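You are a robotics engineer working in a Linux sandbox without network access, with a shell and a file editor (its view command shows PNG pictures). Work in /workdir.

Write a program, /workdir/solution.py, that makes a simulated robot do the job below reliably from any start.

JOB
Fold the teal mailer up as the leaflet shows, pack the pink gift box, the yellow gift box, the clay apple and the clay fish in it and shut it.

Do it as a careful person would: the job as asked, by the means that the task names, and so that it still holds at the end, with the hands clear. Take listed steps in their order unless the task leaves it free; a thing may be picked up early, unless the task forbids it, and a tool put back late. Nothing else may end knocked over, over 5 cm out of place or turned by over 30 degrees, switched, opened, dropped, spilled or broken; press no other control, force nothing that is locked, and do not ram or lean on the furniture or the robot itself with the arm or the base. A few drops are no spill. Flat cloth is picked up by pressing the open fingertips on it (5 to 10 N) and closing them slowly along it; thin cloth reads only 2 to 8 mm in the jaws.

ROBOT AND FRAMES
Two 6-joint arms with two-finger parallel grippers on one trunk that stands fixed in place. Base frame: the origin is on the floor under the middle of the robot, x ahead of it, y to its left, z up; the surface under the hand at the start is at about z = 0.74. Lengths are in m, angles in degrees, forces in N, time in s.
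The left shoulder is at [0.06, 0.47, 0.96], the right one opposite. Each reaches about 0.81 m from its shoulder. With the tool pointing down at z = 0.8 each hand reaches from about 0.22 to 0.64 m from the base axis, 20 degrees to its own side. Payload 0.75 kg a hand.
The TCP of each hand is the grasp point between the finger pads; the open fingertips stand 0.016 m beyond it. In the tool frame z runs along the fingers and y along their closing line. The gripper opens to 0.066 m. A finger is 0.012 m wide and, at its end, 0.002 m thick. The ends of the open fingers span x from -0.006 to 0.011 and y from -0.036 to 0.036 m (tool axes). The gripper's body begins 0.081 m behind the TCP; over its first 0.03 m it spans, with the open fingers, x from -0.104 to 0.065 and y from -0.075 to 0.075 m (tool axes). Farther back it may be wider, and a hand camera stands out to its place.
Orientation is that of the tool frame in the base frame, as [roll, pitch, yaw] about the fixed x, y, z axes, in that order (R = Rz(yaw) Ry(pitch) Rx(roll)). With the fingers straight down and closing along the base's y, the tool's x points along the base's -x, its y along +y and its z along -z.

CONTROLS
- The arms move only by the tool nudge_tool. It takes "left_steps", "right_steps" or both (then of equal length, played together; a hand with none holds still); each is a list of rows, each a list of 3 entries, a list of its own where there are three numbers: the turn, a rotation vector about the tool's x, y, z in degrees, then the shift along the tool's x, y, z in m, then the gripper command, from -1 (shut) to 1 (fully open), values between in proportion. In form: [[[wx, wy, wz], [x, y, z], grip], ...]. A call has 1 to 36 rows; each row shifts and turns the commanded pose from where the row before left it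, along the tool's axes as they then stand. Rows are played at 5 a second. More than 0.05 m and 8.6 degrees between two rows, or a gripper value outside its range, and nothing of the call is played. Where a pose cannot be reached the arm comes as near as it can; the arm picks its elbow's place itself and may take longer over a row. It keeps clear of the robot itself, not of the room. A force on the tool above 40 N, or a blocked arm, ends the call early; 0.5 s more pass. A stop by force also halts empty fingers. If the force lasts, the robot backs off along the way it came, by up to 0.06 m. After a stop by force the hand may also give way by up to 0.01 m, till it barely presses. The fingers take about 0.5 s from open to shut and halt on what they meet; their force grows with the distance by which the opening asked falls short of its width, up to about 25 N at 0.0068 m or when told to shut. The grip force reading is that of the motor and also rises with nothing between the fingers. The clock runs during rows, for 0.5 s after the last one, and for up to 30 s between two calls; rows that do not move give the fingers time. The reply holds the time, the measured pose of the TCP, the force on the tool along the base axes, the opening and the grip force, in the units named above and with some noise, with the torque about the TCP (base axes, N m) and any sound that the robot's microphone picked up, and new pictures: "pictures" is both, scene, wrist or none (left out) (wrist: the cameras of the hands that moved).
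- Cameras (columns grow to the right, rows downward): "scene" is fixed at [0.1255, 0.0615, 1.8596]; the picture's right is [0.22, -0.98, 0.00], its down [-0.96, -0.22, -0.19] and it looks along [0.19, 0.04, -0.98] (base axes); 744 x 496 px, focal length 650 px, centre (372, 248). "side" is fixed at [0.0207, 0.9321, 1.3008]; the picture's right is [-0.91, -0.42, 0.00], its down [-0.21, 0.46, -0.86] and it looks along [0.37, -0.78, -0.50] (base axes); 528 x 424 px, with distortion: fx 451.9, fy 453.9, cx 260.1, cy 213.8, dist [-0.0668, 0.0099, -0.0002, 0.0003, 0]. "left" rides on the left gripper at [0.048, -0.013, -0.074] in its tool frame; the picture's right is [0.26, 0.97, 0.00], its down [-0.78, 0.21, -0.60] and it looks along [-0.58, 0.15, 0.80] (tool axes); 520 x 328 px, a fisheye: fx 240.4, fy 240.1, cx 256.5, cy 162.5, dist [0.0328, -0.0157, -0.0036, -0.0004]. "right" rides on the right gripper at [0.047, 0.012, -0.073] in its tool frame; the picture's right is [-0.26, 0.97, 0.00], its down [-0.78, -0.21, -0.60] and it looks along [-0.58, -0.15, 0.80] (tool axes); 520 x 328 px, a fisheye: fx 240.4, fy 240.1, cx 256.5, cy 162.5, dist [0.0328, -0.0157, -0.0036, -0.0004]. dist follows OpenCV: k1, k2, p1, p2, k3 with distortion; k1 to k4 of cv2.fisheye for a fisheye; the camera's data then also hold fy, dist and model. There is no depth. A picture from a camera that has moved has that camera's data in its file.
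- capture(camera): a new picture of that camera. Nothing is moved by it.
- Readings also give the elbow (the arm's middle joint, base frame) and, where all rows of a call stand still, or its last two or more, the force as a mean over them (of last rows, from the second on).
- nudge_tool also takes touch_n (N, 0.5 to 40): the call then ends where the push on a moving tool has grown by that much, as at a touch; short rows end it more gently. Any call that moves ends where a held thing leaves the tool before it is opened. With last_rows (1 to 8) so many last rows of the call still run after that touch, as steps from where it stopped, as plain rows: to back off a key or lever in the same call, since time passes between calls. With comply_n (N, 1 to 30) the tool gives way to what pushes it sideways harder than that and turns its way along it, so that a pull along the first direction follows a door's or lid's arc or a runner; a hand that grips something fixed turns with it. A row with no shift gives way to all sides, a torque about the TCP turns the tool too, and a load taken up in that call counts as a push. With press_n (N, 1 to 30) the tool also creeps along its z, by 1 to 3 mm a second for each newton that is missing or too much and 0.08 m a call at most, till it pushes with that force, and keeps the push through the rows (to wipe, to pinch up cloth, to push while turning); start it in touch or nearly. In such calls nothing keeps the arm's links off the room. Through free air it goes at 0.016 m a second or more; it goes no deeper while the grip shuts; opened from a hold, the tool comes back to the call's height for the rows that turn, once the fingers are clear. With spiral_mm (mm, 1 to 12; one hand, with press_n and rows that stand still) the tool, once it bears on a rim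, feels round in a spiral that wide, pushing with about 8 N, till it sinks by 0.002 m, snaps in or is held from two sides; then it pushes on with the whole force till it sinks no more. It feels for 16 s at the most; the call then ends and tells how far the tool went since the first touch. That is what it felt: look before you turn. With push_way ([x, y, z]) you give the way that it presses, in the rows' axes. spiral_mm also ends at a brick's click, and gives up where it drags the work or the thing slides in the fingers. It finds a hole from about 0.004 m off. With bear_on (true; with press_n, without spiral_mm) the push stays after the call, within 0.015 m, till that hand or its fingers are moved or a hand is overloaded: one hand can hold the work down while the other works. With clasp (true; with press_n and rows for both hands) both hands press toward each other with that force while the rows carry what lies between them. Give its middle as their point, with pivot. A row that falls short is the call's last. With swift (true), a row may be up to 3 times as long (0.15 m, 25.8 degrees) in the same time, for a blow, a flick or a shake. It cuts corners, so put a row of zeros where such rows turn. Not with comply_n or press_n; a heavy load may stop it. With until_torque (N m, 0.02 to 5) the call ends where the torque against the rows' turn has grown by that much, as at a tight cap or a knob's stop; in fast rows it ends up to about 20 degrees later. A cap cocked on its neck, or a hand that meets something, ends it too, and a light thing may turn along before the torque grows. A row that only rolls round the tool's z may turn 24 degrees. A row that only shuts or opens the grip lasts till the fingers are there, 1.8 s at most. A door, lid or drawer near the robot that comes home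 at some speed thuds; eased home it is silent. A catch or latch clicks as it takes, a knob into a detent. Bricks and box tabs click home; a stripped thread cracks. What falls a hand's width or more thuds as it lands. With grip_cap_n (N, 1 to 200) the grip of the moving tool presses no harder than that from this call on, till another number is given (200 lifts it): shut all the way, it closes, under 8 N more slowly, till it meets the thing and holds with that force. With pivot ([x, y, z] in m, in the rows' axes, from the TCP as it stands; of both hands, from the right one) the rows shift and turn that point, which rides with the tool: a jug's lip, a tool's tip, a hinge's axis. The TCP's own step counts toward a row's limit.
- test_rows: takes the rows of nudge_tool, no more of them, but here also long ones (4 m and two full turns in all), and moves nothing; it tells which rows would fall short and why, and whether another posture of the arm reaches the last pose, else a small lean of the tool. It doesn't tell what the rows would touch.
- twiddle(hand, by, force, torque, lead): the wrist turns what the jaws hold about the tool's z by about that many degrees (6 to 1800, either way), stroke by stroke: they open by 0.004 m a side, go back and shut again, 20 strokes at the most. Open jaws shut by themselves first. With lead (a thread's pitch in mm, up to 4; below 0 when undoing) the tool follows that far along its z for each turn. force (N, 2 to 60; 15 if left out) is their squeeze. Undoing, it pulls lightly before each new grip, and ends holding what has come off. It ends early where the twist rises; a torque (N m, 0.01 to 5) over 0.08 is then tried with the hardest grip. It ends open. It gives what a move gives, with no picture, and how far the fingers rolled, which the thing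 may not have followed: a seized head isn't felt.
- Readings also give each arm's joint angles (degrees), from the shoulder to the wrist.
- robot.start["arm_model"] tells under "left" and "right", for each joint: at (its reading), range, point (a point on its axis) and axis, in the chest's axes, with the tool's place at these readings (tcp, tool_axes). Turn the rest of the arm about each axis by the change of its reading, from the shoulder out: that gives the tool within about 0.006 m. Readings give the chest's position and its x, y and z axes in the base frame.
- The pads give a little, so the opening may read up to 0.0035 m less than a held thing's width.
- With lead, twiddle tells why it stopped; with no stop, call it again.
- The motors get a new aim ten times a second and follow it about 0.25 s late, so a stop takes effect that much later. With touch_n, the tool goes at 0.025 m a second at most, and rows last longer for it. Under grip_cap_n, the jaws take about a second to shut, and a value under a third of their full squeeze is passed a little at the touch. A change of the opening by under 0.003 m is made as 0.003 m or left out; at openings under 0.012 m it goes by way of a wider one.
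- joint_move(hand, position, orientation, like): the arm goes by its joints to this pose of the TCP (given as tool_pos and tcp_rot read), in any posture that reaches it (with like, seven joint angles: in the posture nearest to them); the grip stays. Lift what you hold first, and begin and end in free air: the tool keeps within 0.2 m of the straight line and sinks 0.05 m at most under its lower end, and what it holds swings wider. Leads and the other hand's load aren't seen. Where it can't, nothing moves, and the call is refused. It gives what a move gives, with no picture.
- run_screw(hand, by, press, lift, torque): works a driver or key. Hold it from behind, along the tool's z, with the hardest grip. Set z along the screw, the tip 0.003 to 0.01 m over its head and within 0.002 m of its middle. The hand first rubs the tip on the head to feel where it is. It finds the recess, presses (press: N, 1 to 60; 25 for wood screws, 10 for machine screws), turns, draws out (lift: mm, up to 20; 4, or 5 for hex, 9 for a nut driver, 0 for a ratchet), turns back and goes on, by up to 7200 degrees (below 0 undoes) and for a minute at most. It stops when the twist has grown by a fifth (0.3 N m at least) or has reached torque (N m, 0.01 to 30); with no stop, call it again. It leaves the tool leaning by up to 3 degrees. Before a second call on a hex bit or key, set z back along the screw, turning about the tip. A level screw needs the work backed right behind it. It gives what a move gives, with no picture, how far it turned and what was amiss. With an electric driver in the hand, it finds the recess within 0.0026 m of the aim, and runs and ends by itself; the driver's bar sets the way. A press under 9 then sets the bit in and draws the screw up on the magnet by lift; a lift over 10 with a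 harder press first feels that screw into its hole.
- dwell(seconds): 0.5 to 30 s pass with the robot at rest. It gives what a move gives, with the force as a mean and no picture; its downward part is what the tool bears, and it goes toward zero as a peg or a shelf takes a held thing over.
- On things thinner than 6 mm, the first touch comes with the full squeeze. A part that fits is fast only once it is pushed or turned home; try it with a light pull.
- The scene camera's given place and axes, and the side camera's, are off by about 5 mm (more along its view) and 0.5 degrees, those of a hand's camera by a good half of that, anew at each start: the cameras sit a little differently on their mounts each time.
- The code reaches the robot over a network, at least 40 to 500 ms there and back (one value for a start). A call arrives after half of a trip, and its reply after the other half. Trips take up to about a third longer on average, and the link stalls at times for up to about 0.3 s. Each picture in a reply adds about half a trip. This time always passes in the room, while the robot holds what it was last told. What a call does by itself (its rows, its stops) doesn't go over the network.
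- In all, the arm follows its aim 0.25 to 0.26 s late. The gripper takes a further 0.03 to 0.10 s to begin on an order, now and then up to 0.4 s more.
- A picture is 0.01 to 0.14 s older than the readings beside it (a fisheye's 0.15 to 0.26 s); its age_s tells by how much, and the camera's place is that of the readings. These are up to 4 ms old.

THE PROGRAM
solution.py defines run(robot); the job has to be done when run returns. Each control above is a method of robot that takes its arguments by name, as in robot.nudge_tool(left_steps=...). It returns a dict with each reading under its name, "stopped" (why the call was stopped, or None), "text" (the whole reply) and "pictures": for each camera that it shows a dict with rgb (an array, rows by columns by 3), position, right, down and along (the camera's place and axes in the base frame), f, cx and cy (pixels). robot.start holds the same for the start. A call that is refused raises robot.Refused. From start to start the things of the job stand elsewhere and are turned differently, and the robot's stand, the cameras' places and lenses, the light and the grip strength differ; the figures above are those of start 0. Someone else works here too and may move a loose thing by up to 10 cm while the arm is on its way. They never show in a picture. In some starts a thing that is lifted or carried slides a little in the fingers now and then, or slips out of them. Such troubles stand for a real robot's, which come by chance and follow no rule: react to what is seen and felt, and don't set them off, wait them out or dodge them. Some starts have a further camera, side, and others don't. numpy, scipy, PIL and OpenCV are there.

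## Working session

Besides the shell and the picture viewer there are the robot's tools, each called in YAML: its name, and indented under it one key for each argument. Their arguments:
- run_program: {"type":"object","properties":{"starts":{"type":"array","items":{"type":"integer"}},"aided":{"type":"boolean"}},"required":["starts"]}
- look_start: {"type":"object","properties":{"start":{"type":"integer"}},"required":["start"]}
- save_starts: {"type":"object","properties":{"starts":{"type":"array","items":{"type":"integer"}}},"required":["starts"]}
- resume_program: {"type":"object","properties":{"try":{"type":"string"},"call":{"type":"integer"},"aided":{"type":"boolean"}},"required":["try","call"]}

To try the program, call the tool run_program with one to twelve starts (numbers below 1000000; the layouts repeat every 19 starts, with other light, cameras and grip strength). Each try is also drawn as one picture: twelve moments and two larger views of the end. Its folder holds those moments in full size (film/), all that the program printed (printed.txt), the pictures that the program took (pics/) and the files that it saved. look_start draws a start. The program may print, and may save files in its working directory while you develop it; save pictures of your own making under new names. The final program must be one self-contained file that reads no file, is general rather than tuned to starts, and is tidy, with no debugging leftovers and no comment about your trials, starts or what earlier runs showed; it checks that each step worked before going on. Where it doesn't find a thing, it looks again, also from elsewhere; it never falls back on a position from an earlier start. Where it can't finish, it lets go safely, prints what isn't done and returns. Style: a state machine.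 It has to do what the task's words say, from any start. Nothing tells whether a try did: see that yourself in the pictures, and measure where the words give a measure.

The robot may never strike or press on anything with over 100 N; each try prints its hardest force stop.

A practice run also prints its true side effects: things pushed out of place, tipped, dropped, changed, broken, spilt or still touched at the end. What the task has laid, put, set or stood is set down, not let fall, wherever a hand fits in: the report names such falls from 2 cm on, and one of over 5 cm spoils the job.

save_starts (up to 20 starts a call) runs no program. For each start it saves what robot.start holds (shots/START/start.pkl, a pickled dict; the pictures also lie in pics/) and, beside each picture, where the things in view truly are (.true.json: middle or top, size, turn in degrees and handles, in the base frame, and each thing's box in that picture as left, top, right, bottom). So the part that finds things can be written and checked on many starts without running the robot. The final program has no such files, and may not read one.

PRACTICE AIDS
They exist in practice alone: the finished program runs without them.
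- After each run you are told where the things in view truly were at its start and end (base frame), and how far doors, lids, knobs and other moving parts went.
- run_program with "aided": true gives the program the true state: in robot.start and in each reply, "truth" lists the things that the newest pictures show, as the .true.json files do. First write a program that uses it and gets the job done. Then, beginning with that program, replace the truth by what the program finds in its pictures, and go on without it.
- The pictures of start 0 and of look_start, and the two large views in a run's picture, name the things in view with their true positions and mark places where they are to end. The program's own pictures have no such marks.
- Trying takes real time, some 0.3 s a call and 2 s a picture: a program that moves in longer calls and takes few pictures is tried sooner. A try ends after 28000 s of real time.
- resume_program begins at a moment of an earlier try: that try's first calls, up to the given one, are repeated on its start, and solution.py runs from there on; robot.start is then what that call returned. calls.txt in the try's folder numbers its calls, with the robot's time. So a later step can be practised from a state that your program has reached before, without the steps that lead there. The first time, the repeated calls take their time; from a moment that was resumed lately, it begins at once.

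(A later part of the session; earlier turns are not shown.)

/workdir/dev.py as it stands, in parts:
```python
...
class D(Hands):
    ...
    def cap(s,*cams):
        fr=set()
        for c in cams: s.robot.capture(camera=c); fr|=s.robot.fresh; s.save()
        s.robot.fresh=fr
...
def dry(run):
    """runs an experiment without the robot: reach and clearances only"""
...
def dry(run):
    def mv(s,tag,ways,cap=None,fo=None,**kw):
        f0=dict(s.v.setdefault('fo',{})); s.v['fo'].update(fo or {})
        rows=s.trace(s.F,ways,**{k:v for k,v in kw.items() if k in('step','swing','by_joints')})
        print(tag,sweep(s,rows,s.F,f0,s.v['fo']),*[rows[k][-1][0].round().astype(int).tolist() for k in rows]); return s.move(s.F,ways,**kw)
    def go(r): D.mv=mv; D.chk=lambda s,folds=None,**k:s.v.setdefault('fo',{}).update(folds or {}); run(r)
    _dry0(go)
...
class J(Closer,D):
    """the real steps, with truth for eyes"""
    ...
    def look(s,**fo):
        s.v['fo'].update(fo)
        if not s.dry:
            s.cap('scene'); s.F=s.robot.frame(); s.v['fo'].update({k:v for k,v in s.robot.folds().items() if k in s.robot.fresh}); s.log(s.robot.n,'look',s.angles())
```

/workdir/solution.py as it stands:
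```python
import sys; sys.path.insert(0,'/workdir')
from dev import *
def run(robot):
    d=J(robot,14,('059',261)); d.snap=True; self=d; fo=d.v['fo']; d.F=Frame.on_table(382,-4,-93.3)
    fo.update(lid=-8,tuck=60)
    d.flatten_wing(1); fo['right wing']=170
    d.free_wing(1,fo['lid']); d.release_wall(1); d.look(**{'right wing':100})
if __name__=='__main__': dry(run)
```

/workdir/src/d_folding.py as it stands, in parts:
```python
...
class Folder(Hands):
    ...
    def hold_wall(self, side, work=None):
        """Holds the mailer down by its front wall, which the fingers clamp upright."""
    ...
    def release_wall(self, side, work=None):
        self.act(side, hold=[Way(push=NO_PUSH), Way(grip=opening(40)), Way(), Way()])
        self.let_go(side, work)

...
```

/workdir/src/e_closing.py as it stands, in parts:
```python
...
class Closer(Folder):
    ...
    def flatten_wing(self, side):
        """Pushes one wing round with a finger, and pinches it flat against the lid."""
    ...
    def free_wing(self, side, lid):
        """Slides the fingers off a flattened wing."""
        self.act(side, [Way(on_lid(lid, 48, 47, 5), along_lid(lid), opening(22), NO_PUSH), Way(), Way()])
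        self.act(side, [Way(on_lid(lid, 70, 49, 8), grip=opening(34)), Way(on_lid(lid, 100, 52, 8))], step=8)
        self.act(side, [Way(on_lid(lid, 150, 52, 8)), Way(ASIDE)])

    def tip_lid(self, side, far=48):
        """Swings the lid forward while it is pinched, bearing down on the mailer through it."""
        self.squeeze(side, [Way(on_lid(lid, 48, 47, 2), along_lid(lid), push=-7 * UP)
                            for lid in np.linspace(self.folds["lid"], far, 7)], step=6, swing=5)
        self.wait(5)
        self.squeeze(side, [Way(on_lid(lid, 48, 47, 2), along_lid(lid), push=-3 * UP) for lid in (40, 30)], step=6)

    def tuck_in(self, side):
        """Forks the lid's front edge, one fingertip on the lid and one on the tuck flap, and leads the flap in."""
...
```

```bash
cd /workdir && cat src/a_geometry.py src/b_motion.py
```

```text
"""Folds the teal mailer, packs four things into it and shuts it.

Lengths are in mm, angles in degrees unless said otherwise, forces in N. The mailer's frame lies on the
table under the middle of its base: u runs along the long side to the right, v toward the lid, z up.
"""
from collections import namedtuple

import cv2
import numpy as np
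from scipy.ndimage import map_coordinates
from scipy.optimize import least_squares
from scipy.spatial.transform import Rotation

TABLE = 740.0
UP = np.array([0.0, 0.0, 1.0])


class Trouble(Exception):
    """A step did not work and cannot be put right."""


class Stopped(Exception):
    """A move was cut short."""


# ---------------------------------------------------------------- geometry

def vec(*values):
    return np.array(values, float)


def unit(v):
    return np.asarray(v, float) / np.linalg.norm(v)


def cosd(angle):
    return np.cos(np.radians(angle))


def sind(angle):
    return np.sin(np.radians(angle))


def wrap(angle, period=360.0):
    return (angle + period / 2) % period - period / 2


def heading(angle):
    return vec(cosd(angle), sind(angle), 0)


def bearing(v):
    return float(np.degrees(np.arctan2(v[1], v[0])))


def turn(rotation_vector):
    """The matrix of a rotation vector given in degrees."""
    return cv2.Rodrigues(np.radians(np.asarray(rotation_vector, float)))[0]


def turn_vector(matrix):
    return Rotation.from_matrix(matrix).as_rotvec(degrees=True)


def about_y(angle):
    return turn([0, angle, 0])


def about_z(angle):
    return turn([0, 0, angle])


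class Frame:
    """A rigid placement: calling it takes local points to the outer frame."""

    def __init__(self, origin=(0, 0, 0), axes=np.eye(3)):
        self.origin, self.axes = np.array(origin, float), np.array(axes, float)

    @classmethod
    def on_table(cls, x, y, yaw):
        return cls((x, y, TABLE), about_z(yaw))

    @property
    def yaw(self):
        return bearing(self.axes[:, 0])

    def __call__(self, points):
        return np.asarray(points, float) @ self.axes.T + self.origin

    def local(self, points):
        return (np.asarray(points, float) - self.origin) @ self.axes

    def __matmul__(self, inner):
        return Frame(self(inner.origin), self.axes @ inner.axes)

    def inverse(self):
        return Frame(self.local([0, 0, 0]), self.axes.T)


# ---------------------------------------------------------------- the mailer

BOARD = 3.0
WALL_HINGE, LID_HINGE, TUCK_HINGE = 59.0, 118.2, 233.2
EAR_HINGE, WING_HINGE = 90.0, 82.0
OUTER_HINGE, TOP_HINGE, INNER_HINGE, INNER_END, TAB_END = 93.2, 152.2, 159.1, 215.7, 218.8
EAR_END = 144.0
SIDES = {1: "right", -1: "left"}
ENDS = {-1: "front", 1: "back"}

Panel = namedtuple("Panel", "parent hinge outward outline")


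def mailer_panels():
    """The panels of the flat blank, parents first: each turns up about a line through `hinge`."""
    def both_ways(half):
        return half + [(-u, v) for u, v in reversed(half)]

    def panel(parent, hinge, outward, outline, su=1, sv=1):
        flip = vec(su, sv, 1)
        points = np.array([(u, v, BOARD / 2) for u, v in outline]) * flip
        if cv2.contourArea(points[:, :2].astype(np.float32), oriented=True) < 0:
            points = points[::-1]
        return Panel(parent, vec(*hinge, BOARD / 2) * flip, vec(*outward, 0) * flip, points)

    panels = {"base": panel(None, (0, 0), (0, 0), both_ways([(OUTER_HINGE, -WALL_HINGE), (OUTER_HINGE, WALL_HINGE)]))}
    for end, name in ENDS.items():
        top = 117.5 if end < 0 else LID_HINGE
        panels[name] = panel("base", (0, WALL_HINGE), (0, 1), both_ways([(90, WALL_HINGE), (90, top)]), sv=end)
    panels["lid"] = panel("back", (0, LID_HINGE), (0, 1), both_ways([(82.5, LID_HINGE), (82.5, TUCK_HINGE)]))
    panels["tuck"] = panel("lid", (0, TUCK_HINGE), (0, 1),
                           both_ways([(77, TUCK_HINGE), (77, 266), (75, 275), (67, 283.5), (57, 285.8)]))
    for s, side in SIDES.items():
        for end, name in ENDS.items():
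            panels[f"{side} {name} ear"] = panel(name, (EAR_HINGE, 0), (1, 0), [
                (90, 62), (EAR_END, 64), (EAR_END, 99.5), (120, 113.5), (90, 116)], s, end)
        panels[f"{side} outer"] = panel("base", (OUTER_HINGE, 0), (1, 0), [
            (OUTER_HINGE, -60), (TOP_HINGE, -60), (TOP_HINGE, 60), (OUTER_HINGE, 60)], s)
        panels[f"{side} top"] = panel(f"{side} outer", (TOP_HINGE, 0), (1, 0), [
            (TOP_HINGE, -56), (INNER_HINGE, -56), (INNER_HINGE, 56), (TOP_HINGE, 56)], s)
        panels[f"{side} inner"] = panel(f"{side} top", (INNER_HINGE, 0), (1, 0), [
            (INNER_HINGE, -56), (INNER_END, -53), (INNER_END, 53), (INNER_HINGE, 56)], s)
        panels[f"{side} wing"] = panel("lid", (WING_HINGE, 0), (1, 0), [
            (82, 121), (102, 129.7), (114, 140.6), (124, 155.4), (132, 169.6), (132, 208.6), (82, 225.7)], s)
    return panels


PANELS = mailer_panels()


def panel_frames(folds):
    """For each panel, the placement that takes its flat coordinates to the mailer's frame."""
    frames = {"base": Frame()}
    for name, panel in PANELS.items():
        if panel.parent:
            axes = turn(np.cross(panel.outward, UP) * folds.get(name, 0.0))
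            frames[name] = frames[panel.parent] @ Frame(panel.hinge - axes @ panel.hinge, axes)
    return frames
# ---------------------------------------------------------------- arms

TIP = vec(2.5, 0, 16)                    # the middle of the fingertips, from the TCP
FULL_OPENING = 66.0
OPEN, SHUT = 1.0, -1.0
JOINTS = [0, 1, 3, 4, 5, 6]              # the readings that belong to real joints
PLAY = vec(0.07, 0.8, 0.33, 0.35, 0.35, 0.22)       # how far friction holds a joint behind its aim
SAG = vec(0, 0.3, 0.05, 0, 0.12, 0.1)               # how far a joint rests from its aim
STIFFNESS = vec(72, 270, 260, 90, 150, 10) * 1000  # N mm per radian

Way = namedtuple("Way", "tip axes grip push", defaults=(None, None, None, None))
Way.__doc__ = "A pose of the fingertips, a grip and the force to press with; None keeps what was."


def opening(width):
    return 2 * width / FULL_OPENING - 1


def tool(camera_side, lean=0.0, toward=0.0):
    """Tool axes: fingers down, the big camera block toward `camera_side`, then leaned to point `toward`."""
    x = -heading(camera_side)
    return turn(np.cross(heading(toward), UP) * lean) @ np.column_stack([x, np.cross(-UP, x), -UP])


class Arm:
    """One arm: its kinematics, what its readings are off by, and what it was last told."""

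    def __init__(self, side, start):
        self.side, self.name = side, SIDES[side]
        model = start["arm_model"][self.name]
        points = np.array(model["point"])[JOINTS] * 1000 + np.array(start["chest position"]) * 1000
        self.shoulder = points[1].round(0)
        self.upper_arm, self.forearm, self.hand = vec(60, 0, 300), 300.0, 200.0
        self.range = np.array(model["range"], float)[JOINTS]
        self.offsets = np.zeros(6)
        self.grip, self.push = OPEN, np.zeros(3)
        self.read(start)
        self.resume()

    def chain(self, q):
        """The TCP's frame, and a point on and the direction of each joint's axis."""
        s = self.side
        waist = about_z(s * q[0])
        upper = waist @ about_y(q[1])
        fore = upper @ about_y(q[2])
        rolled = fore @ about_z(s * q[3])
        axes = rolled @ about_y(q[4]) @ about_z(s * q[5])
        elbow = self.shoulder + upper @ self.upper_arm
        wrist = elbow + fore[:, 2] * self.forearm
        points = np.array([self.shoulder, self.shoulder, elbow, wrist, wrist, wrist])
        lines = np.array([s * UP, waist[:, 1], waist[:, 1], s * fore[:, 2], rolled[:, 1], s * axes[:, 2]])
        return Frame(wrist + axes[:, 2] * self.hand, axes), points, lines

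    def tip_at(self, q):
        return self.chain(q)[0] @ Frame(TIP)

    def solve(self, tcp, near):
        """The joint angles nearest to `near` that give this TCP frame, ranges aside; None if it is too far."""
        reach = tcp.origin - tcp.axes[:, 2] * self.hand - self.shoulder
        span, upper = np.linalg.norm(reach), np.linalg.norm(self.upper_arm)
        if span >= upper + self.forearm:
            return None
        slope = bearing([reach[2], np.hypot(*reach[:2])])
        bends = [np.degrees(np.arccos((a * a + span * span - b * b) / (2 * a * span)))
                 for a, b in ((upper, self.forearm), (self.forearm, upper))]
        q1 = slope - bends[0] - bearing(self.upper_arm[::-2])
        q2 = slope + bends[1] - q1
        w = (about_z(bearing(reach)) @ about_y(q1 + q2)).T @ tcp.axes
        roll, spin = self.side * bearing(w[:, 2]), self.side * bearing([-w[2, 0], w[2, 1]])
        pitch = np.degrees(np.arccos(np.clip(w[2, 2], -1, 1)))
        options = [vec(self.side * bearing(reach), q1, q2, wrap(roll + k), sign * pitch, wrap(spin + k))
                   for k, sign in ((0, 1), (180, -1))]
        return min(options, key=lambda q: np.abs(q - near)[3:5].sum())

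    def joints_for(self, tip, axes, near):
        """The true joint angles for a pose of the fingertips; None if the arm cannot take it."""
        q = self.solve(Frame(tip - axes @ TIP, axes), near)
        if q is None or np.any(np.abs(q - self.offsets - self.range.mean(1)) > np.ptp(self.range, axis=1) / 2 - 1.5):
            return None
        return q

    def read(self, reply):
        axes = Rotation.from_euler("xyz", reply[self.name + "_tcp_rot"], degrees=True).as_matrix()
        self.reading = Frame(np.array(reply[self.name + "_tool_pos"]) * 1000, axes)
        self.joints = np.array(reply[self.name + "_joint angles"])[JOINTS]
        if abs(self.joints[4]) > 10:
            finer = self.solve(self.reading, self.joints)
            if finer is not None and np.abs(finer - self.joints).max() < 1:
                self.joints = finer
        self.force = np.array(reply[self.name + "_force"])
        self.width = reply[self.name + "_grip_width"] * 1000

    def resume(self):
        """Carries on from where the arm stands, as the robot does after a stop."""
        self.command, self.aim, self.push = self.reading, self.joints + self.offsets, np.zeros(3)

    @property
    def pose(self):
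        """Where the fingertips truly are."""
        return self.tip_at(self.joints + self.offsets)

    @property
    def goal(self):
        """Where the fingertips are meant to be."""
        return self.tip_at(self.aim)

    def command_for(self, q, moving, push):
        """The TCP frame to ask for so that the soft joints come to `q` and the tips press with `push`."""
        tcp, points, lines = self.chain(q)
        give = np.degrees(np.cross(lines, tcp(TIP) - points) @ push / STIFFNESS)
        asked = np.clip(q - self.offsets - SAG + PLAY * moving + give, self.range[:, 0] + 0.2, self.range[:, 1] - 0.2)
        return self.chain(asked)[0]


class Hands:
    """Moves both arms along fingertip paths and takes the pictures."""

    def __init__(self, robot):
        self.robot = robot
        self.arms = {side: Arm(side, robot.start) for side in SIDES}
        self.reply, self.clicks = robot.start, 0

    def take(self, reply):
        self.reply = reply
        self.clicks += str(reply.get("heard")).count("click")
        for arm in self.arms.values():
            arm.read(reply)

    def trace(self, frame, ways, step=30.0, swing=7.0, by_joints=False):
        """Rows of (joint angles, grip, push) for each side, the ways of both sides played together."""
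        rows = {side: [(self.arms[side].aim, self.arms[side].grip, self.arms[side].push)] for side in ways}
        for i in range(max(map(len, ways.values()))):
            legs, count = {}, 1
            for side, path in ways.items():
                arm, way = self.arms[side], path[i] if i < len(path) else Way()
                q, grip, push = rows[side][-1]
                start = arm.tip_at(q)
                end = Frame(start.origin if way.tip is None else frame(way.tip),
                            start.axes if way.axes is None else frame.axes @ way.axes)
                twist = turn_vector(start.axes.T @ end.axes)
                last = arm.joints_for(end.origin, end.axes, vec(0, 0, 0, 0, 90, 0) if by_joints else q)
                if last is None:
                    raise Trouble(f"the {arm.name} hand cannot reach {end.origin.round()}")
                angle = np.abs(last - q)[3:].sum() if by_joints else np.linalg.norm(twist)
                count = max(count, int(np.ceil(max(np.linalg.norm(end.origin - start.origin) / step, angle / swing))))
                legs[side] = (q, last, start, end, twist, grip, grip if way.grip is None else way.grip,
                              push, push if way.push is None else frame.axes @ way.push)
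            for side, (q, last, start, end, twist, grip0, grip1, push0, push1) in legs.items():
                for t in np.arange(1, count + 1) / count:
                    tip = start.origin + (end.origin - start.origin) * t
                    arm = self.arms[side]
                    now = q + (last - q) * t if by_joints else \
                        arm.joints_for(tip, start.axes @ turn(twist * t), rows[side][-1][0])
                    if now is None or np.abs(now - rows[side][-1][0]).max() > 60:
                        raise Trouble(f"the {arm.name} hand cannot pass {tip.round()}")
                    rows[side].append((now, grip0 + (grip1 - grip0) * t, push0 + (push1 - push0) * t))
        return rows

    def move(self, frame, ways, step=30.0, swing=7.0, by_joints=False, **options):
        """Plays paths given in `frame` as {side: [Way, ...]}; returns whether they ran to their end."""
        rows = self.trace(frame, ways, step, swing, by_joints)
        commands = {}
        for side, path in rows.items():
            arm, moving = self.arms[side], np.zeros(6)
            commands[side] = []
            for (before, _, _), (q, grip, push) in zip(path, path[1:] + path[-1:]):
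                moving = np.clip(moving + (q - before) / 0.15, -1, 1)
                commands[side].append((arm.command_for(q, moving, push), grip))
            commands[side].append((arm.command_for(q, 0, push), grip))
            arm.aim, arm.grip, arm.push = path[-1]
        return self.play(commands, **options)

    def play(self, commands, **options):
        """Sends TCP frames as rows, split where a row would be too long and into calls of 36 rows."""
        steps = {side: [] for side in commands}
        at = {side: self.arms[side].command for side in commands}
        for targets in zip(*commands.values()):
            legs = {side: (at[side], frame, turn_vector(at[side].axes.T @ frame.axes), grip)
                    for side, (frame, grip) in zip(commands, targets)}
            parts = 1 + int(max(max(np.linalg.norm(b.origin - a.origin) / 48, np.linalg.norm(twist) / 8.3)
                                for a, b, twist, _ in legs.values()))
            for side, (a, b, twist, grip) in legs.items():
                for k in range(parts):
                    shift = (b.origin - a.origin) @ a.axes @ turn(twist * k / parts) / parts / 1000
                    steps[side].append([(twist / parts).tolist(), shift.tolist(), float(grip)])
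                at[side] = b
        for first in range(0, len(next(iter(steps.values()))), 36):
            rows = {SIDES[side] + "_steps": path[first:first + 36] for side, path in steps.items()}
            self.take(self.robot.nudge_tool(**rows, **options))
            if self.reply["stopped"] or "out of reach" in self.reply["text"]:
                for side, arm in self.arms.items():
                    arm.command = arm.reading
                    if side in commands:
                        arm.resume()
                return False
        for side in commands:
            self.arms[side].command = at[side]
        return True

    def wait(self, seconds):
        self.take(self.robot.dwell(seconds=seconds))
```

```bash
cd /workdir && cat src/d_folding.py src/e_closing.py
```

```text
# ---------------------------------------------------------------- folding

ASIDE = vec(240, -20, 130)               # where a hand can turn freely beside the mailer
NO_PUSH = np.zeros(3)
WALL_HOLD = vec(-46, -WALL_HINGE, 9)     # where the holding hand clamps the front wall


def mirrored(way, side):
    """A way that is written for the right side of the mailer, for that side or the left one."""
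    flip = vec(side, 1, 1)
    return Way(None if way.tip is None else way.tip * flip,
               None if way.axes is None else way.axes * flip[:, None] * vec(1, side, 1),
               way.grip, None if way.push is None else way.push * flip)


def finger_at(point, axes, width, toward, push=NO_PUSH):
    """The way that puts the tip of the finger which lies farther `toward` on a point."""
    across = axes[:, 1] * np.sign(axes[:, 1] @ heading(toward))
    return Way(point - across * width / 2, axes, opening(width), push)


def on_panel(name, u, v, folds):
    """A point on the outer face of a panel, and the panel's axes."""
    frame = panel_frames(folds)[name]
    return frame(vec(u, v, 0)), frame.axes


def to_front(angle):
    """Tips a hand over toward the front of the mailer, or turns the back wall up."""
    return turn([angle, 0, 0])


def swung(point, angle):
    """Where a point of the flat lid goes as the back wall turns up."""
    hinge = vec(0, WALL_HINGE, BOARD / 2)
    return hinge + to_front(angle) @ (point - hinge)


def behind_wing(angle, u, force=0, under=None):
    """The way that lays one finger behind the wing, with the back wall turned up by `angle`."""
    normal = to_front(angle) @ UP
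    axes = tool(90, 50, 180) @ about_z(-min(angle, 100))
    under = 12 * max(0, 1 - angle / 90) if under is None else under
    tip = swung(vec(u, WALL_HINGE + 128, 0), angle) - normal * under + axes[:, 1] * FULL_OPENING / 2
    return Way(tip, axes, OPEN, normal * force)


def on_inner_wall(outer, top, inner, distance):
    """A point just off the right inner wall's outer face, `distance` from its crease, and the way it gives."""
    point, axes = on_panel("right inner", INNER_HINGE + distance, -3,
                           {"right outer": outer, "right top": top, "right inner": inner})
    return point - axes[:, 2], axes[:, 2]


def astride(u, z, width=None, push=NO_PUSH):
    """The way that holds the fingers across a side wall; they are shut if no width is given."""
    return Way(vec(u, -3, z), to_front(20) @ tool(270), SHUT if width is None else opening(width), push)


class Folder(Hands):
    """The folding moves. Each is written for the right hand at work on the right side, the left one holding."""

    mailer = None

    def act(self, side, work=None, hold=None, **options):
        paths = {s: [mirrored(way, side) for way in ways] for s, ways in ((side, work), (-side, hold)) if ways}
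        if not self.move(self.mailer, paths, **options):
            raise Stopped(self.reply["stopped"] or "a pose was out of reach")

    def squeeze(self, side, work, **options):
        """Like act, for closing the fingers on card that gives way, which the robot may take for a lost hold."""
        for _ in range(4):
            try:
                return self.act(side, work, **options)
            except Stopped as reason:
                if "left the tool" not in str(reason):
                    raise
                self.act(side, hold=[Way()])
        raise Stopped("the fingers found no hold")

    def where(self, side):
        """Where the fingertips of one hand are, as on the right side of the mailer."""
        return self.mailer.local(self.arms[side].pose.origin) * vec(side, 1, 1)

    def feel_table(self, side, way):
        """Sets the working hand down; returns how much higher the table is than reckoned."""
        self.act(side, [way._replace(tip=way.tip + 9 * UP, push=NO_PUSH)], step=20)
        self.act(side, [way._replace(push=-7 * UP), Way()], step=2.5)
        return self.where(side)[2] - way.tip[2]

    def aside(self, side, work=None, hold=None):
        """Turns the hands, beside the mailer, into the poses that these ways have."""
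        self.act(side, work and [Way(ASIDE, work.axes, work.grip, NO_PUSH)],
                 hold and [Way(ASIDE * vec(-1, 1, 1), hold.axes, hold.grip, NO_PUSH)], by_joints=True)

    def hold_down(self, side, way, force, work=None):
        """Sets the holding hand down, and presses from where it has truly come to rest."""
        over = way.tip + vec(0, -6, 95)
        self.act(side, hold=[Way(over)])
        self.act(side, work, [Way(way.tip + 11 * UP)], step=20)
        self.act(side, hold=[Way(way.tip, push=-5 * UP)], step=2.5)
        arm = self.arms[-side]
        arm.aim = arm.joints + arm.offsets
        self.act(side, hold=[Way(push=-force * UP * 0.7), Way(push=-force * UP), Way()])

    def let_go(self, side, work=None):
        """Takes the holding hand up and aside."""
        at = self.mailer.local(self.arms[-side].goal.origin) * vec(side, 1, 1)
        self.act(side, work, [Way(at + 6 * UP, push=NO_PUSH), Way(at + vec(-10, -6, 95)), Way(ASIDE * vec(-1, 1, 1))])

    def hold_wall(self, side, work=None):
        """Holds the mailer down by its front wall, which the fingers clamp upright."""
        holding = Way(WALL_HOLD + vec(0, -6, 91), tool(180, 12, 0), opening(60))
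        self.aside(side, work and work[0], holding)
        self.act(side, hold=[holding])
        self.act(side, work, [Way(WALL_HOLD + vec(0, -4, 31)), Way(WALL_HOLD)], step=20)
        self.act(side, hold=[Way(grip=opening(width)) for width in (45, 30, 18, 8, 0, 0)])
        self.act(side, hold=[Way(push=-force * UP) for force in (8, 15, 22, 22)])

    def release_wall(self, side, work=None):
        self.act(side, hold=[Way(push=NO_PUSH), Way(grip=opening(40)), Way(), Way()])
        self.let_go(side, work)

    def raise_front(self):
        """Lifts the front wall by its edge, then bends it far over from behind so that it stays upright."""
        steep, leaning = tool(180, 8, 90), to_front(10) @ tool(180, 35, 180)

        def at(v, z, push=NO_PUSH, axes=steep, width=FULL_OPENING):
            return finger_at(vec(24, v, z), axes, width, 270, push)

        def edge(angle, along, across):
            c, s = cosd(angle), sind(angle)
            return at(-WALL_HINGE - 58.5 * c, 58.5 * s, along * vec(0, c, -s) + across * vec(0, s, c))

        def face(angle, force):
            point, axes = on_panel("front", 24, -WALL_HINGE - 44, {"front": angle})
            return at(point[1], point[2] + 4, force * axes[:, 2], leaning, 26)

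        holding = Way(vec(5, 35, 6), tool(0, 40, 0), opening(28))
        self.aside(1, at(0, 0), holding)
        self.act(1, [at(-128, 70)])
        self.hold_down(1, holding, 25, [at(-128, 15), at(-127, 0, -3 * UP)])
        self.act(1, [at(-117.5, 0, -3 * UP), Way(push=vec(0, 8, -3)), Way(push=vec(0, 16, -3)), Way(), Way()],
                 [Way(), Way(push=vec(0, -4, -25)), Way(push=vec(0, -9, -25))], step=4)
        self.act(1, [edge(1, 16, 0), edge(12, 16, 4), edge(22, 16, 4), edge(40, 14, 4)], step=1.8)
        self.act(1, [edge(25, 10, 0), at(-125, 22)], [Way(push=vec(0, -4, -25))], step=4)
        self.look(front=15)
        self.act(1, [at(-122, 5), at(-112, 6, vec(0, 1, 0)), at(-104, 16, vec(0, 3, 1)), at(-95, 28, vec(0, 4, 1)),
                     at(-80, 38, vec(0, 4, 1), leaning, 46), at(-61, 44, vec(0, 4, 0), leaning, 26)], step=6)
        self.act(1, [face(105, 5), face(120, 5), face(135, 5), face(150, 7)], step=6)
        self.wait(10)
        self.act(1, [face(angle, 0) for angle in range(135, 59, -15)], step=12)
        self.let_go(1, [at(-90, 100, axes=leaning, width=26), Way(ASIDE)])
        self.look(front=87)

    def lift_lid(self):
        """Lifts the lid by a wing's edge until a finger fits under it, and swings it up with that finger."""
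        corner, outward = vec(112, 215.4, 0), heading(71)
        steep = turn(np.cross(UP, outward) * 8) @ tool(161, 28, 161)

        def edge(angle, along=0, across=0, off=0, up=0):
            return finger_at(swung(corner + outward * off, angle) + UP * (2 + up), steep, FULL_OPENING, 71,
                             to_front(angle) @ (UP * across - outward * along))

        holding = Way(vec(5, -20, 3), tool(270), opening(60))
        self.aside(1, edge(0), holding)
        self.act(1, [edge(0, off=9, up=70)])
        self.hold_down(1, holding, 25, [edge(0, off=9, up=15), edge(0, across=-2, off=9)])
        self.act(1, [edge(0, 0, -2), edge(0, 9, -2), Way(), Way()], step=4)
        self.act(1, [edge(0.5, 9), edge(12, 9, 2), edge(32, 9, 2)], step=3)
        self.act(1, [edge(20, 5), edge(12, off=14), edge(12, off=14, up=50)], step=8)
        self.act(1, [behind_wing(0, 155, under=-60)], by_joints=True)
        self.act(1, [behind_wing(0, 150, under=-15), behind_wing(0, 146, under=-1)], step=15)
        self.act(1, [behind_wing(0, 118, under=-1), behind_wing(6, 104, 1, 2), behind_wing(14, 96, 2)], step=6)
        self.act(1, [behind_wing(angle, u, 2.5) for angle, u in ((25, 94), (40, 96), (55, 102), (70, 108), (88, 112))],
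                 step=8)
        self.act(1, [behind_wing(angle, u) for angle, u in ((70, 112), (50, 115), (35, 170))], step=14)
        self.let_go(1, [Way(ASIDE)])
        self.look(back=32, lid=12)

    def raise_back(self):
        """Bends the back wall far over, with a finger behind one of the lid's wings, so that it stays upright."""
        holding = Way(vec(-138, -12, 7), tool(0, 50, 0), OPEN)
        self.aside(1, behind_wing(25, 0), holding)
        self.hold_down(1, holding, 28, [behind_wing(25, 170), behind_wing(25, 105)])
        self.act(1, [behind_wing(angle, 94, 2.5) for angle in (45, 60, 75, 90, 105, 120, 132, 143, 154)], step=8)
        self.wait(10)
        self.act(1, [behind_wing(angle, u) for angle, u in ((135, 95), (120, 100), (100, 110), (80, 118), (74, 170))],
                 step=12)
        self.let_go(1, [Way(ASIDE)])
        self.look(back=80)

    def fold_ears(self, side):
        """Swings the two ears of one side far in, so that they stay square to their walls."""
        def ear(end, angle, force=0, r=44, z=14):
            along, normal = vec(cosd(angle), -end * sind(angle), 0), vec(sind(angle), end * cosd(angle), 0)
            poses = ((151, 45, 195), (88, 50, 168)) if end > 0 else ((124, 48, 163), (150, 42, 168))
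            axes = tool(*(np.interp(angle, (0, 148), pair) for pair in zip(*poses)))
            return Way(vec(EAR_HINGE, 60 * end, z) + along * r + normal * 5, axes, SHUT, -normal * force)

        self.hold_wall(side, [ear(1, -30, r=110, z=60)])
        for end in (1, -1):
            self.act(side, [ear(end, 0, r=72, z=25), ear(end, -32, r=68), ear(end, -32)], step=20)
            self.act(side, [ear(end, angle, 2.5) for angle in (-15, 0, 20, 40, 60, 80, 100, 120, 135, 148)], step=8)
            self.wait(8)
            self.act(side, [ear(end, angle) for angle in (120, 95, 70)] + [ear(end, 40, r=90, z=30)], step=15)
        self.release_wall(side, [Way(ASIDE)])
        self.look(**{f"{SIDES[side]} {end} ear": 90 for end in ENDS.values()})

    def set_back_wall(self, side):
        """Nudges the back wall upright again, which the ears have pushed out."""
        self.act(side, [behind_wing(76, 170), behind_wing(76, 105)], step=20)
        self.act(side, [behind_wing(104, 105, 1.5)] + [Way()] * 4, step=8)
        self.act(side, [behind_wing(82, 108), behind_wing(82, 170), Way(ASIDE)], step=20)

    def raise_side(self, side):
        """Lifts the mailer to get a finger under a side wall, then breaks the wall's three creases with it."""
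        def flat(u, z):
            return finger_at(vec(u, -3, z), tool(90, 42, 180), FULL_OPENING, 0)

        def under(outer, top, inner, distance, force, lean):
            point, normal = on_inner_wall(outer, top, inner, distance)
            return finger_at(point, tool(90, lean, 180), FULL_OPENING, 0, normal * force)

        self.aside(side, flat(0, 0))
        self.act(side, [flat(250, 40), flat(240, 12)], [Way(push=NO_PUSH), Way(WALL_HOLD + 34 * UP)], step=8)
        self.act(side, [flat(230, 4), flat(194, 4)], step=8)
        self.act(side, hold=[Way(WALL_HOLD)], step=6)
        self.act(side, hold=[Way(push=-force * UP) for force in (8, 15, 22, 22)])
        self.act(side, [under(outer, 20, 10, 22, 2, lean)
                        for outer, lean in ((20, 42), (32, 42), (45, 42), (60, 45), (75, 48))], step=6)
        self.act(side, [under(90, 22, 12, 16, 6, 50), under(90, 45, 15, 14, 8, 50), under(90, 68, 15, 13, 9, 50)], step=4)
        self.act(side, [under(90, 90, 15, 10, 12, 45), Way(), Way(), under(90, 90, 35, 15, 9, 35),
                        under(90, 90, 50, 17, 8, 28), Way()], step=3)
        self.act(side, [under(90, 70, 35, 20, 0, 40), under(75, 55, 25, 20, 0, 45), under(40, 45, 20, 20, 0, 45),
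                        Way(ASIDE)], step=12)

    def roll_side(self, side):
        """Stands the outer wall against the ears and rolls the inner wall over them, down into the mailer."""
        def over(outer, top, inner, distance, force, lean, width=None):
            point, normal = on_inner_wall(outer, top, inner, distance)
            return finger_at(point + vec(1, 0, 0), to_front(20) @ tool(270, lean, 180), width or 98 - point[0], 180,
                             normal * force)

        self.aside(side, over(40, 40, 30, 20, 0, 15, 45))
        self.act(side, [Way(vec(185, -3, 95)), over(38, 50, 25, 14, 0, 15, 45)], step=20)
        self.act(side, [over(55, 52, 25, 14, 1, 15, 45), over(75, 56, 28, 17, 2, 15, 45),
                        over(90, 60, 30, 20, 3, 15, 40)], step=6)
        self.act(side, [over(90, 80, 42, 22, 5, 12), over(90, 90, 55, 26, 5, 6)], step=3)
        self.act(side, [astride(81, 36, 34), astride(80, 10, 36), Way()], step=4)

    def seat_tabs(self, side):
        """Pinches the inner wall's foot over the slots and presses the wall home; tells whether it clicked."""
        clicks = self.clicks
        for way in (astride(83, 10, 26), astride(85, 11, 20), astride(90, 12)):
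            self.squeeze(side, [way, Way(), Way(), Way()])
        self.squeeze(side, [Way()] * 4, grip_cap_n=10)
        wall = self.where(side)[0]
        self.squeeze(side, [Way(push=-10 * UP), astride(wall, 9, push=-20 * UP)] + [Way()] * 5)
        self.act(side, [astride(wall, 10, 30), Way(), Way(), Way()], grip_cap_n=200)
        self.act(side, [astride(wall, 78, 30)], step=15)
        self.act(side, [astride(wall - 2, 76), Way(), Way(), Way()])
        self.act(side, [astride(wall - 2, 64, push=-3 * UP), Way()], step=2.5)
        self.act(side, [Way(push=-force * UP) for force in (8, 13, 18, 22, 26, 26, 26)])
        self.act(side, [Way(push=NO_PUSH), astride(wall, 85)], step=15)
        return self.clicks - clicks

    def open_lid(self, side, far=-28):
        """Bends the lid back, out of the way, with the fingers astride its edge."""
        def front(lid, u=68, gap=0.0, force=0):
            frame = panel_frames({"back": 88, "lid": lid})["lid"]
            axes = tool(90, 50, 180) @ about_z(-90 - 0.6 * lid)
            return finger_at(frame(vec(u, LID_HINGE + 72, BOARD + gap)), axes, FULL_OPENING, 270,
                             -frame.axes[:, 2] * force)

        self.aside(side, front(5))
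        self.act(side, [front(5, 160, 32), front(5, gap=32)], step=20)
        self.act(side, [front(lid, force=3) for lid in np.linspace(5, far, 4)], step=8)
        self.wait(3)
        self.act(side, [front(-5, gap=28), front(-5, 160, 28), Way(ASIDE)], step=20)


# ---------------------------------------------------------------- shutting

LEVEL = tool(0, 74, 180)                 # fingers nearly level, pointing in from the right and closing along v
BACK_SET = 88.0                          # where the latched side walls hold the back wall
LID_LENGTH = TUCK_HINGE - LID_HINGE


def on_lid(lid, u, height, ahead):
    """A point `height` from the lid's hinge and `ahead` of its middle plane, toward the inside."""
    return panel_frames({"back": BACK_SET, "lid": lid})["lid"](vec(u, LID_HINGE + height, BOARD / 2 + ahead))


def along_lid(lid):
    return to_front(BACK_SET + lid - 90) @ LEVEL


class Closer(Folder):
    """The moves that fold the lid's flaps and shut it."""

    def bend_tuck(self, side):
        """Pinches the tuck flap from the side and turns it about its crease."""
        lid = self.folds["lid"]

        def flap(tuck, u, width):
            tip = on_lid(lid, u, LID_LENGTH + 30 * cosd(tuck), 30 * sind(tuck))
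            return Way(tip, to_front(BACK_SET + lid + tuck - 90) @ tool(0, 90, 180), opening(width), NO_PUSH)

        tuck = self.folds["tuck"]
        self.aside(side, flap(tuck, 0, 60))
        self.act(side, [flap(tuck, 150, 60), flap(tuck, 42, 60)])
        self.squeeze(side, [flap(tuck, 42, width) for width in (45, 30, 15, 0, 0, 0)])
        self.squeeze(side, [flap(angle, 42, 0) for angle in np.linspace(tuck, 108, 9)[1:]])
        self.wait(4)
        self.squeeze(side, [flap(angle, 42, 0) for angle in (90, 75, 62)])
        self.act(side, [flap(62, 42, 24), Way(), Way()])
        self.act(side, [flap(62, 150, 24), Way(ASIDE)])

    def flatten_wing(self, side):
        """Pushes one wing round with a finger, and pinches it flat against the lid."""
        lid = self.folds["lid"]

        def wing(angle, gap=2.5, force=4):
            give = np.interp(angle, (0, 15, 45, 90, 135, 150), (0, 13, 15, 11, 5, 3))
            ahead = 35 * sind(angle) - gap * cosd(angle) + give
            width = max(44 * (angle <= 90), ahead + 6)
            tip = on_lid(lid, WING_HINGE + 35 * cosd(angle) + gap * sind(angle), 45, ahead - width / 2)
            return Way(tip, along_lid(lid), opening(width), -force * vec(sind(angle), cosd(angle), 0))

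        start = wing(0, 26, 0)
        self.aside(side, start)
        self.act(side, [start._replace(tip=start.tip + vec(50, 0, 0)), start])
        self.act(side, [wing(0, force=0), wing(15), wing(30), wing(45)], step=6)
        self.act(side, [wing(angle) for angle in (60, 75, 90)], step=6)
        self.squeeze(side, [wing(angle) for angle in (105, 120, 135)], step=5)
        self.squeeze(side, [wing(150, force=0), Way(on_lid(lid, 48, 47, 2), grip=SHUT)] + [Way()] * 3, step=5)
        self.wait(10)

    def free_wing(self, side, lid):
        """Slides the fingers off a flattened wing."""
        self.act(side, [Way(on_lid(lid, 48, 47, 5), along_lid(lid), opening(22), NO_PUSH), Way(), Way()])
        self.act(side, [Way(on_lid(lid, 70, 49, 8), grip=opening(34)), Way(on_lid(lid, 100, 52, 8))], step=8)
        self.act(side, [Way(on_lid(lid, 150, 52, 8)), Way(ASIDE)])

    def tip_lid(self, side, far=48):
        """Swings the lid forward while it is pinched, bearing down on the mailer through it."""
        self.squeeze(side, [Way(on_lid(lid, 48, 47, 2), along_lid(lid), push=-7 * UP)
                            for lid in np.linspace(self.folds["lid"], far, 7)], step=6, swing=5)
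        self.wait(5)
        self.squeeze(side, [Way(on_lid(lid, 48, 47, 2), along_lid(lid), push=-3 * UP) for lid in (40, 30)], step=6)

    def tuck_in(self, side):
        """Forks the lid's front edge, one fingertip on the lid and one on the tuck flap, and leads the flap in."""
        def fork(lid, tuck, reach=35, lift=0.0, force=0):
            tilt = BACK_SET + lid - 90
            down_lid, down_tuck = vec(0, sind(tilt), -cosd(tilt)), vec(0, -sind(tilt + tuck), cosd(tilt + tuck))
            front = on_lid(lid, 12, LID_LENGTH, 0) + down_tuck * reach + to_front(-90) @ down_tuck * 2
            back = on_lid(lid, 12, LID_LENGTH, -2)
            if tilt > (180 - tuck) / 2:
                back = back + down_lid * reach
            else:
                back = back + down_lid * max(0, (back - front)[2]) / cosd(tilt)
                back = vec(12, back[1] + 2, front[2])
            across = back - front
            axes = to_front(bearing(across[1:])) @ tool(180, 18, 180)
            return Way((front + back) / 2 + lift * UP, axes, opening(np.linalg.norm(across)), -force * UP)

        def press(lid, reach, lean, force):
            return finger_at(on_lid(lid, 12, LID_LENGTH - reach, -2), to_front(lean) @ tool(180, 18, 180),
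                             FULL_OPENING, 90, -force * UP)

        lid, tuck = self.folds["lid"], self.folds["tuck"]
        self.aside(side, fork(lid, tuck))
        self.act(side, [Way(ASIDE + 80 * UP), fork(lid, tuck, lift=30), fork(lid, tuck, lift=8)])
        self.act(side, [fork(angle, tuck + 6, force=2) for angle in np.linspace(lid, 56, 5)], step=5)
        self.squeeze(side, [fork(56, angle, force=2) for angle in np.linspace(tuck + 6, 112, 5)], step=4, swing=4)
        self.squeeze(side, [fork(angle, 112, force=3) for angle in (60, 64)] + [fork(69, 108, force=3)], step=3)
        self.act(side, [press(70, 35, 20, 3), Way()], step=4)
        self.act(side, [press(80, 35, 10, 4), press(92, 33, 0, 5)], step=4)
        self.act(side, [press(92, 33, 0, 12), Way(), Way()])
        self.wait(10)
        self.act(side, [Way(push=NO_PUSH), Way(vec(12, -55, 110)), Way(ASIDE)])
```

```bash
cd /workdir && cat runs/059*/solution.py; cat runs/060*/log.txt | cut -c1-220 | sed -E 's/ ([lr](be|fe|i|o|t))=[0-9]+//g'; cat lg pl pv dr; ls runs/060*
```

```text
import sys; sys.path.insert(0,'/workdir')
from dev import *
def run(robot):
    d=J(robot,14,('058',242)); d.snap=True; self=d; fo=d.v['fo']
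    fo.update(lid=-9,tuck=0)
    d.hold_wall(1)
    d.bend_tuck(1); fo['tuck']=62
    d.flatten_wing(1); fo['right wing']=170
    d.free_wing(1,fo['lid']); d.release_wall(1); d.look(**{'right wing':100})
    d.hold_wall(-1)
    d.flatten_wing(-1); fo['left wing']=170
    d.release_wall(-1)
    d.tip_lid(-1); fo['lid']=30
    d.free_wing(-1,30); d.look(**{'left wing':100,'lid':25})
    if d.dry: d.tuck_in(1)
if __name__=='__main__': dry(run)
262 aside:95 R[238,-20,132] e[-2,0,2] F[1,1,-1] w43  
263 flatten_w:53 R[114,112,94] e[-3,-4,-3] F[0,0,-2] w43 | M[382,-4,742] y-93 t0 K=89 F=90 L=-8 rw=-8 T=60  
265 flatten_w:54 R[106,52,107] e[-2,-1,-1] F[4,2,-1] w43 | M[382,-4,747] y-93 t5 K=91 F=91 rw=42 T=60  
267 flatten_w:55 R[84,50,106] e[-1,1,-2] F[2,3,-3] w51 | M[382,-4,745] y-93 t3 K=91 F=91 L=-3 rw=103 T=60  
269 flatten_w:56 R[60,60,108] e[1,4,1] F[1,0,-1] w38 | M[382,-4,742] y-93 t0 K=90 F=90 L=-10 rw=139  
271 flatten_w:57 R[51,67,105] e[3,0,-2] F[5,-1,0] w6 | M[384,-2,742] y-92 t0 K=89 F=90 L=-9 rw=172  
274 free_wing:62 R[47,64,106] e[-1,-1,-2] F[0,3,-3] w23 | M[384,-2,742] y-91 t0 K=89 F=90 L=-9 rw=157  
276 free_wing:63 R[97,59,113] e[-3,-3,-1] F[0,0,-1] w34 | M[384,-2,742] y-91 t0 K=89 F=90 L=-9 rw=103 T=60  
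278 free_wing:64 R[237,-21,134] e[-3,-1,4] F[0,-2,2] w34 | M[384,-2,742] y-92 t0 K=89 F=90 lw=1 L=-9  
280 release_w:123 L[-45,-59,10] e[0,1,1] F[-4,-3,0] w40  
281 let_go:111 L[-240,-19,132] e[0,1,2] F[2,4,1] w40  
282 look M[384, -2, 741] y-92 t0 lw=1 L=-9 rw=103 T=60
#!/bin/bash
r=$(ls -d /workdir/runs/${1:-}* | tail -1); echo $r; cat $r/log.txt | cut -c1-${2:-260}; tail -5 $r/printed.txt
#!/bin/bash
# pl cam n [extra cams]: sheet of the last n pictures of cam in the last run
r=$(ls -d /workdir/runs/* | tail -1); cd $r/pics; c=$1; n=$2; shift 2
python3 /workdir/sheet.py /workdir/view/p.png 3 1 $(ls *_$c.png | tail -$n) $(for e in "$@"; do ls *_$e.png | tail -1; done)
#!/bin/bash
# pv cam cols scale [run] [from] [to]
r=$(ls -d /workdir/runs/${4:-}* | tail -1)
cd $r/pics; python3 /workdir/sheet.py /workdir/view/$1.png $2 $3 $(ls *_$1.png | sed -n "${5:-2},${6:-\$}p")
#!/bin/bash
cd /workdir; python3 solution.py 2>&1 | sed -E 's/[LR].fin[+-]1\/(B|F):-[012]@[0-9]* ?//g' | grep -E '@|Error|Trouble|File "/workdir/src/[d-z]' | cut -c1-${1:-170}
calls.txt
film
film.png
hist.pkl
log.txt
pics
printed.txt
solution.py
```

View /workdir/start0/pics/000_scene.png

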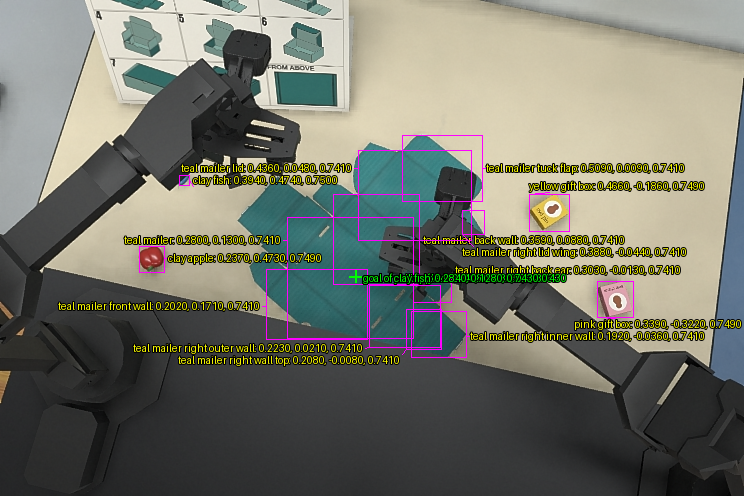

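```bash
cd /workdir && cat > solution.py <<'E'
import sys; sys.path.insert(0,'/workdir')
from dev import *
def run(robot):
    d=J(robot,14,('060',282)); d.snap=True; self=d; fo=d.v['fo']
    fo.update(lid=-9,tuck=60)
    d.hold_wall(-1)
    d.flatten_wing(-1); fo['left wing']=170
    d.release_wall(-1)
    d.tip_lid(-1); fo['lid']=30
    d.free_wing(-1,30); d.look(**{'left wing':100,'lid':25})
    d.cap('side')
    if d.dry: d.tuck_in(1)
if __name__=='__main__': dry(run)
E
./dr
```

```text
hold_wall:118 R.rail/rw:6@6 R.rail2/rw:7@6 [7] [55, 38, 93, 10, 39, 140]
hold_wall:119 R.rail/rw:6@0 R.rail2/rw:7@0 [7] [55, 38, 93, 10, 39, 140]
hold_wall:120 R.rail/rw:6@1 R.rail2/rw:7@1 [5] [55, 38, 93, 10, 39, 140]
aside:95 R.rail/rw:6@0 R.rail2/rw:7@0 [25] [4, 29, 125, 82, 76, 39]
flatten_w:53 R.rail/rw:6@0 R.rail2/rw:7@0 [9] [18, 51, 83, 87, 70, 60]
flatten_w:54 L.fin+1/lw:-4@4 R.rail/rw:6@0 R.rail2/rw:7@0 [13] [22, 42, 100, 93, 68, 51]
flatten_w:55 R.rail/rw:6@0 R.rail2/rw:7@0 [7] [25, 43, 99, 95, 66, 52]
flatten_w:56 L.fish/lw:6@6 R.rail/rw:6@0 L.root-1/lw:6@5 R.rail2/rw:7@0 [7] [27, 45, 94, 96, 64, 54]
flatten_w:57 L.fin-1/lw:-4@5 L.root-1/lw:-2@5 L.root+1/lw:2@4 L.rail/lw:3@4 L.fish/lw:4@2 R.rail/rw:6@0 R.rail2/rw:7@0 [8] [28, 47, 90, 95, 63, 57]
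release_w:123 L.fin+1/lw:-4@0 L.fin-1/lw:-4@0 R.rail/rw:6@1 R.rail2/rw:7@1 [5] [55, 38, 93, 10, 39, 140]
let_go:111 L.fin+1/lw:-4@0 L.fin-1/lw:-4@0 R.rail/rw:5@1 R.rail2/rw:6@1 [12] [32, 7, 117, 13, 50, 116]
tip_lid:68 L.fin-1/lw:-9@2 L.fin-1/L:-5@3 L.fin+1/lw:-4@1 [14] [34, 43, 110, 126, 61, -25]
free_wing:62 L.fin+1/lw:-4@0 L.fin-1/L:-4@0 [4] [32, 42, 106, 116, 58, 0]
tuck_in:96 R.fin-1/T:-11@19 R.fin+1/T:-5@7 R.fin-1/L:-1@4 R.fish/T:7@19 [20] [54, 33, 81, 13, 52, -41]
tuck_in:97 R.fin-1/T:-13@5 R.fish/T:-1@9 R.root-1/T:0@9 [10] [60, 29, 92, -15, 34, -21]
tuck_in:98 R.fin-1/T:-13@1 R.root-1/T:-10@7 R.fish/T:-2@2 R.rail/T:4@9 [10] [65, 31, 98, -45, 28, 8]
tuck_in:99 R.root-1/T:-11@2 R.fin-1/T:-3@2 R.rail/T:1@4 [6] [62, 30, 95, -18, 31, -15]
tuck_in:100 R.root-1/T:-9@2 R.body/T:-9@6 R.rail/T:-6@5 R.rail2/T:-6@6 R.fin-1/T:-3@0 R.fish/T:7@5 [7] [56, 35, 87, 14, 43, -41]
tuck_in:101 R.body/T:-9@2 R.rail2/T:-6@3 R.rail/T:-6@1 R.root-1/T:4@1 [4] [56, 35, 87, 14, 43, -41]
tuck_in:103 R.fin-1/T:-11@4 R.root-1/T:-10@2 R.body/T:-9@1 R.rail2/T:-6@1 R.rail/T:-6@0 R.fish/T:1@2 [12] [29, 6, 119, 21, 47, -72]
```

resume_program:
  try: "060_start14"
  call: 282
  aided: true

```text
start 14: the program ran to its end; ended at 760 s after 32 calls; force stops 0; side effects: none; picture: runs/061_start14/film.png
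truly, at the start (base frame, m): teal mailer middle [0.339, 0.064, 0.741], turned -83.0 degrees; pink gift box middle [0.525, -0.199, 0.749], turned 72.0 degrees; teal mailer inside top [0.343, 0.064, 0.743], turned -83.0 degrees; yellow gift box middle [0.371, -0.387, 0.749], turned -4.0 degrees; clay apple middle [0.308, 0.327, 0.749], turned -77.0 degrees; clay fish middle [0.536, 0.374, 0.75], turned 1.0 degrees; teal mailer left back ear middle [0.413, 0.189, 0.741], turned to 0.0 degrees (shut 90.0, open 0.0); teal mailer left inner wall middle [0.318, 0.251, 0.741], turned to 0.0 degrees (shut 90.0, open 0.0); teal mailer left wall top middle [0.321, 0.219, 0.741], turned to 0.0 degrees (shut 90.0, open 0.0); teal mailer left outer wall middle [0.325, 0.186, 0.741], turned to -0.0 degrees (shut 90.0, open 0.0); teal mailer left lid wing middle [0.503, 0.187, 0.741], turned to 0.0 degrees (shut 90.0, open 0.0); teal mailer right front ear middle [0.266, -0.062, 0.741], turned to -0.0 degrees (shut 90.0, open 0.0); teal mailer right outer wall middle [0.353, -0.059, 0.741], turned to -0.0 degrees (shut 90.0, open 0.0); teal mailer right wall top middle [0.357, -0.091, 0.741], turned to 0.0 degrees (shut 90.0, open 0.0); teal mailer back wall middle [0.427, 0.074, 0.741], turned to -0.0 degrees (shut 90.0, open 0.0); teal mailer right inner wall middle [0.36, -0.123, 0.741], turned to 0.0 degrees (shut 90.0, open 0.0)
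truly, at the end (base frame, m): teal mailer middle [0.393, -0.01, 0.741], turned -90.0 degrees; pink gift box middle [0.525, -0.199, 0.749], turned 72.0 degrees; yellow gift box middle [0.371, -0.387, 0.749], turned -4.0 degrees; clay apple middle [0.308, 0.327, 0.749], turned -77.0 degrees; clay fish middle [0.536, 0.374, 0.75], turned 1.0 degrees; teal mailer right lid wing middle [0.409, -0.087, 0.846], turned to 102.8 degrees (shut 90.0, open 0.0); teal mailer right wall top middle [0.394, -0.1, 0.8], turned to 93.6 degrees (shut 90.0, open 0.0); teal mailer right front ear middle [0.361, -0.1, 0.77], turned to 89.5 degrees (shut 90.0, open 0.0); teal mailer right outer wall middle [0.394, -0.103, 0.771], turned to 89.6 degrees (shut 90.0, open 0.0); teal mailer right inner wall middle [0.394, -0.096, 0.771], turned to 85.7 degrees (shut 90.0, open 0.0); teal mailer left wall top middle [0.392, 0.081, 0.801], turned to 89.9 degrees (shut 90.0, open 0.0); teal mailer left lid wing middle [0.408, 0.067, 0.846], turned to 103.5 degrees (shut 90.0, open 0.0); teal mailer left outer wall middle [0.392, 0.084, 0.771], turned to 89.5 degrees (shut 90.0, open 0.0); teal mailer tuck flap middle [0.379, -0.01, 0.908], turned to 59.7 degrees (shut 90.0, open 0.0); teal mailer lid middle [0.428, -0.009, 0.853], turned to 22.9 degrees (shut 90.0, open 0.0); teal mailer front wall middle [0.334, -0.01, 0.771], turned to 90.0 degrees (shut 90.0, open 0.0)
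truly, parts that move: teal mailer left back ear turns from 90 (shut) to 0 (open) degrees: 0 at the start, 0 to 89.5 on the way, 89.5 at the end; teal mailer left inner wall turns from 90 (shut) to 0 (open) degrees: 0 at the start, 0 to 89.4 on the way, 89.4 at the end; teal mailer left wall top turns from 90 (shut) to 0 (open) degrees: 0 at the start, 0 to 90 on the way, 89.9 at the end; teal mailer left outer wall turns from 90 (shut) to 0 (open) degrees: -0 at the start, -0 to 89.5 on the way, 89.5 at the end; teal mailer left lid wing turns from 90 (shut) to 0 (open) degrees: 0 at the start, 0 to 172 on the way, 103.5 at the end; teal mailer right front ear turns from 90 (shut) to 0 (open) degrees: -0 at the start, -0 to 89.5 on the way, 89.5 at the end; teal mailer right outer wall turns from 90 (shut) to 0 (open) degrees: -0 at the start, -0 to 89.6 on the way, 89.6 at the end; teal mailer right wall top turns from 90 (shut) to 0 (open) degrees: 0 at the start, 0 to 93.6 on the way, 93.6 at the end
```

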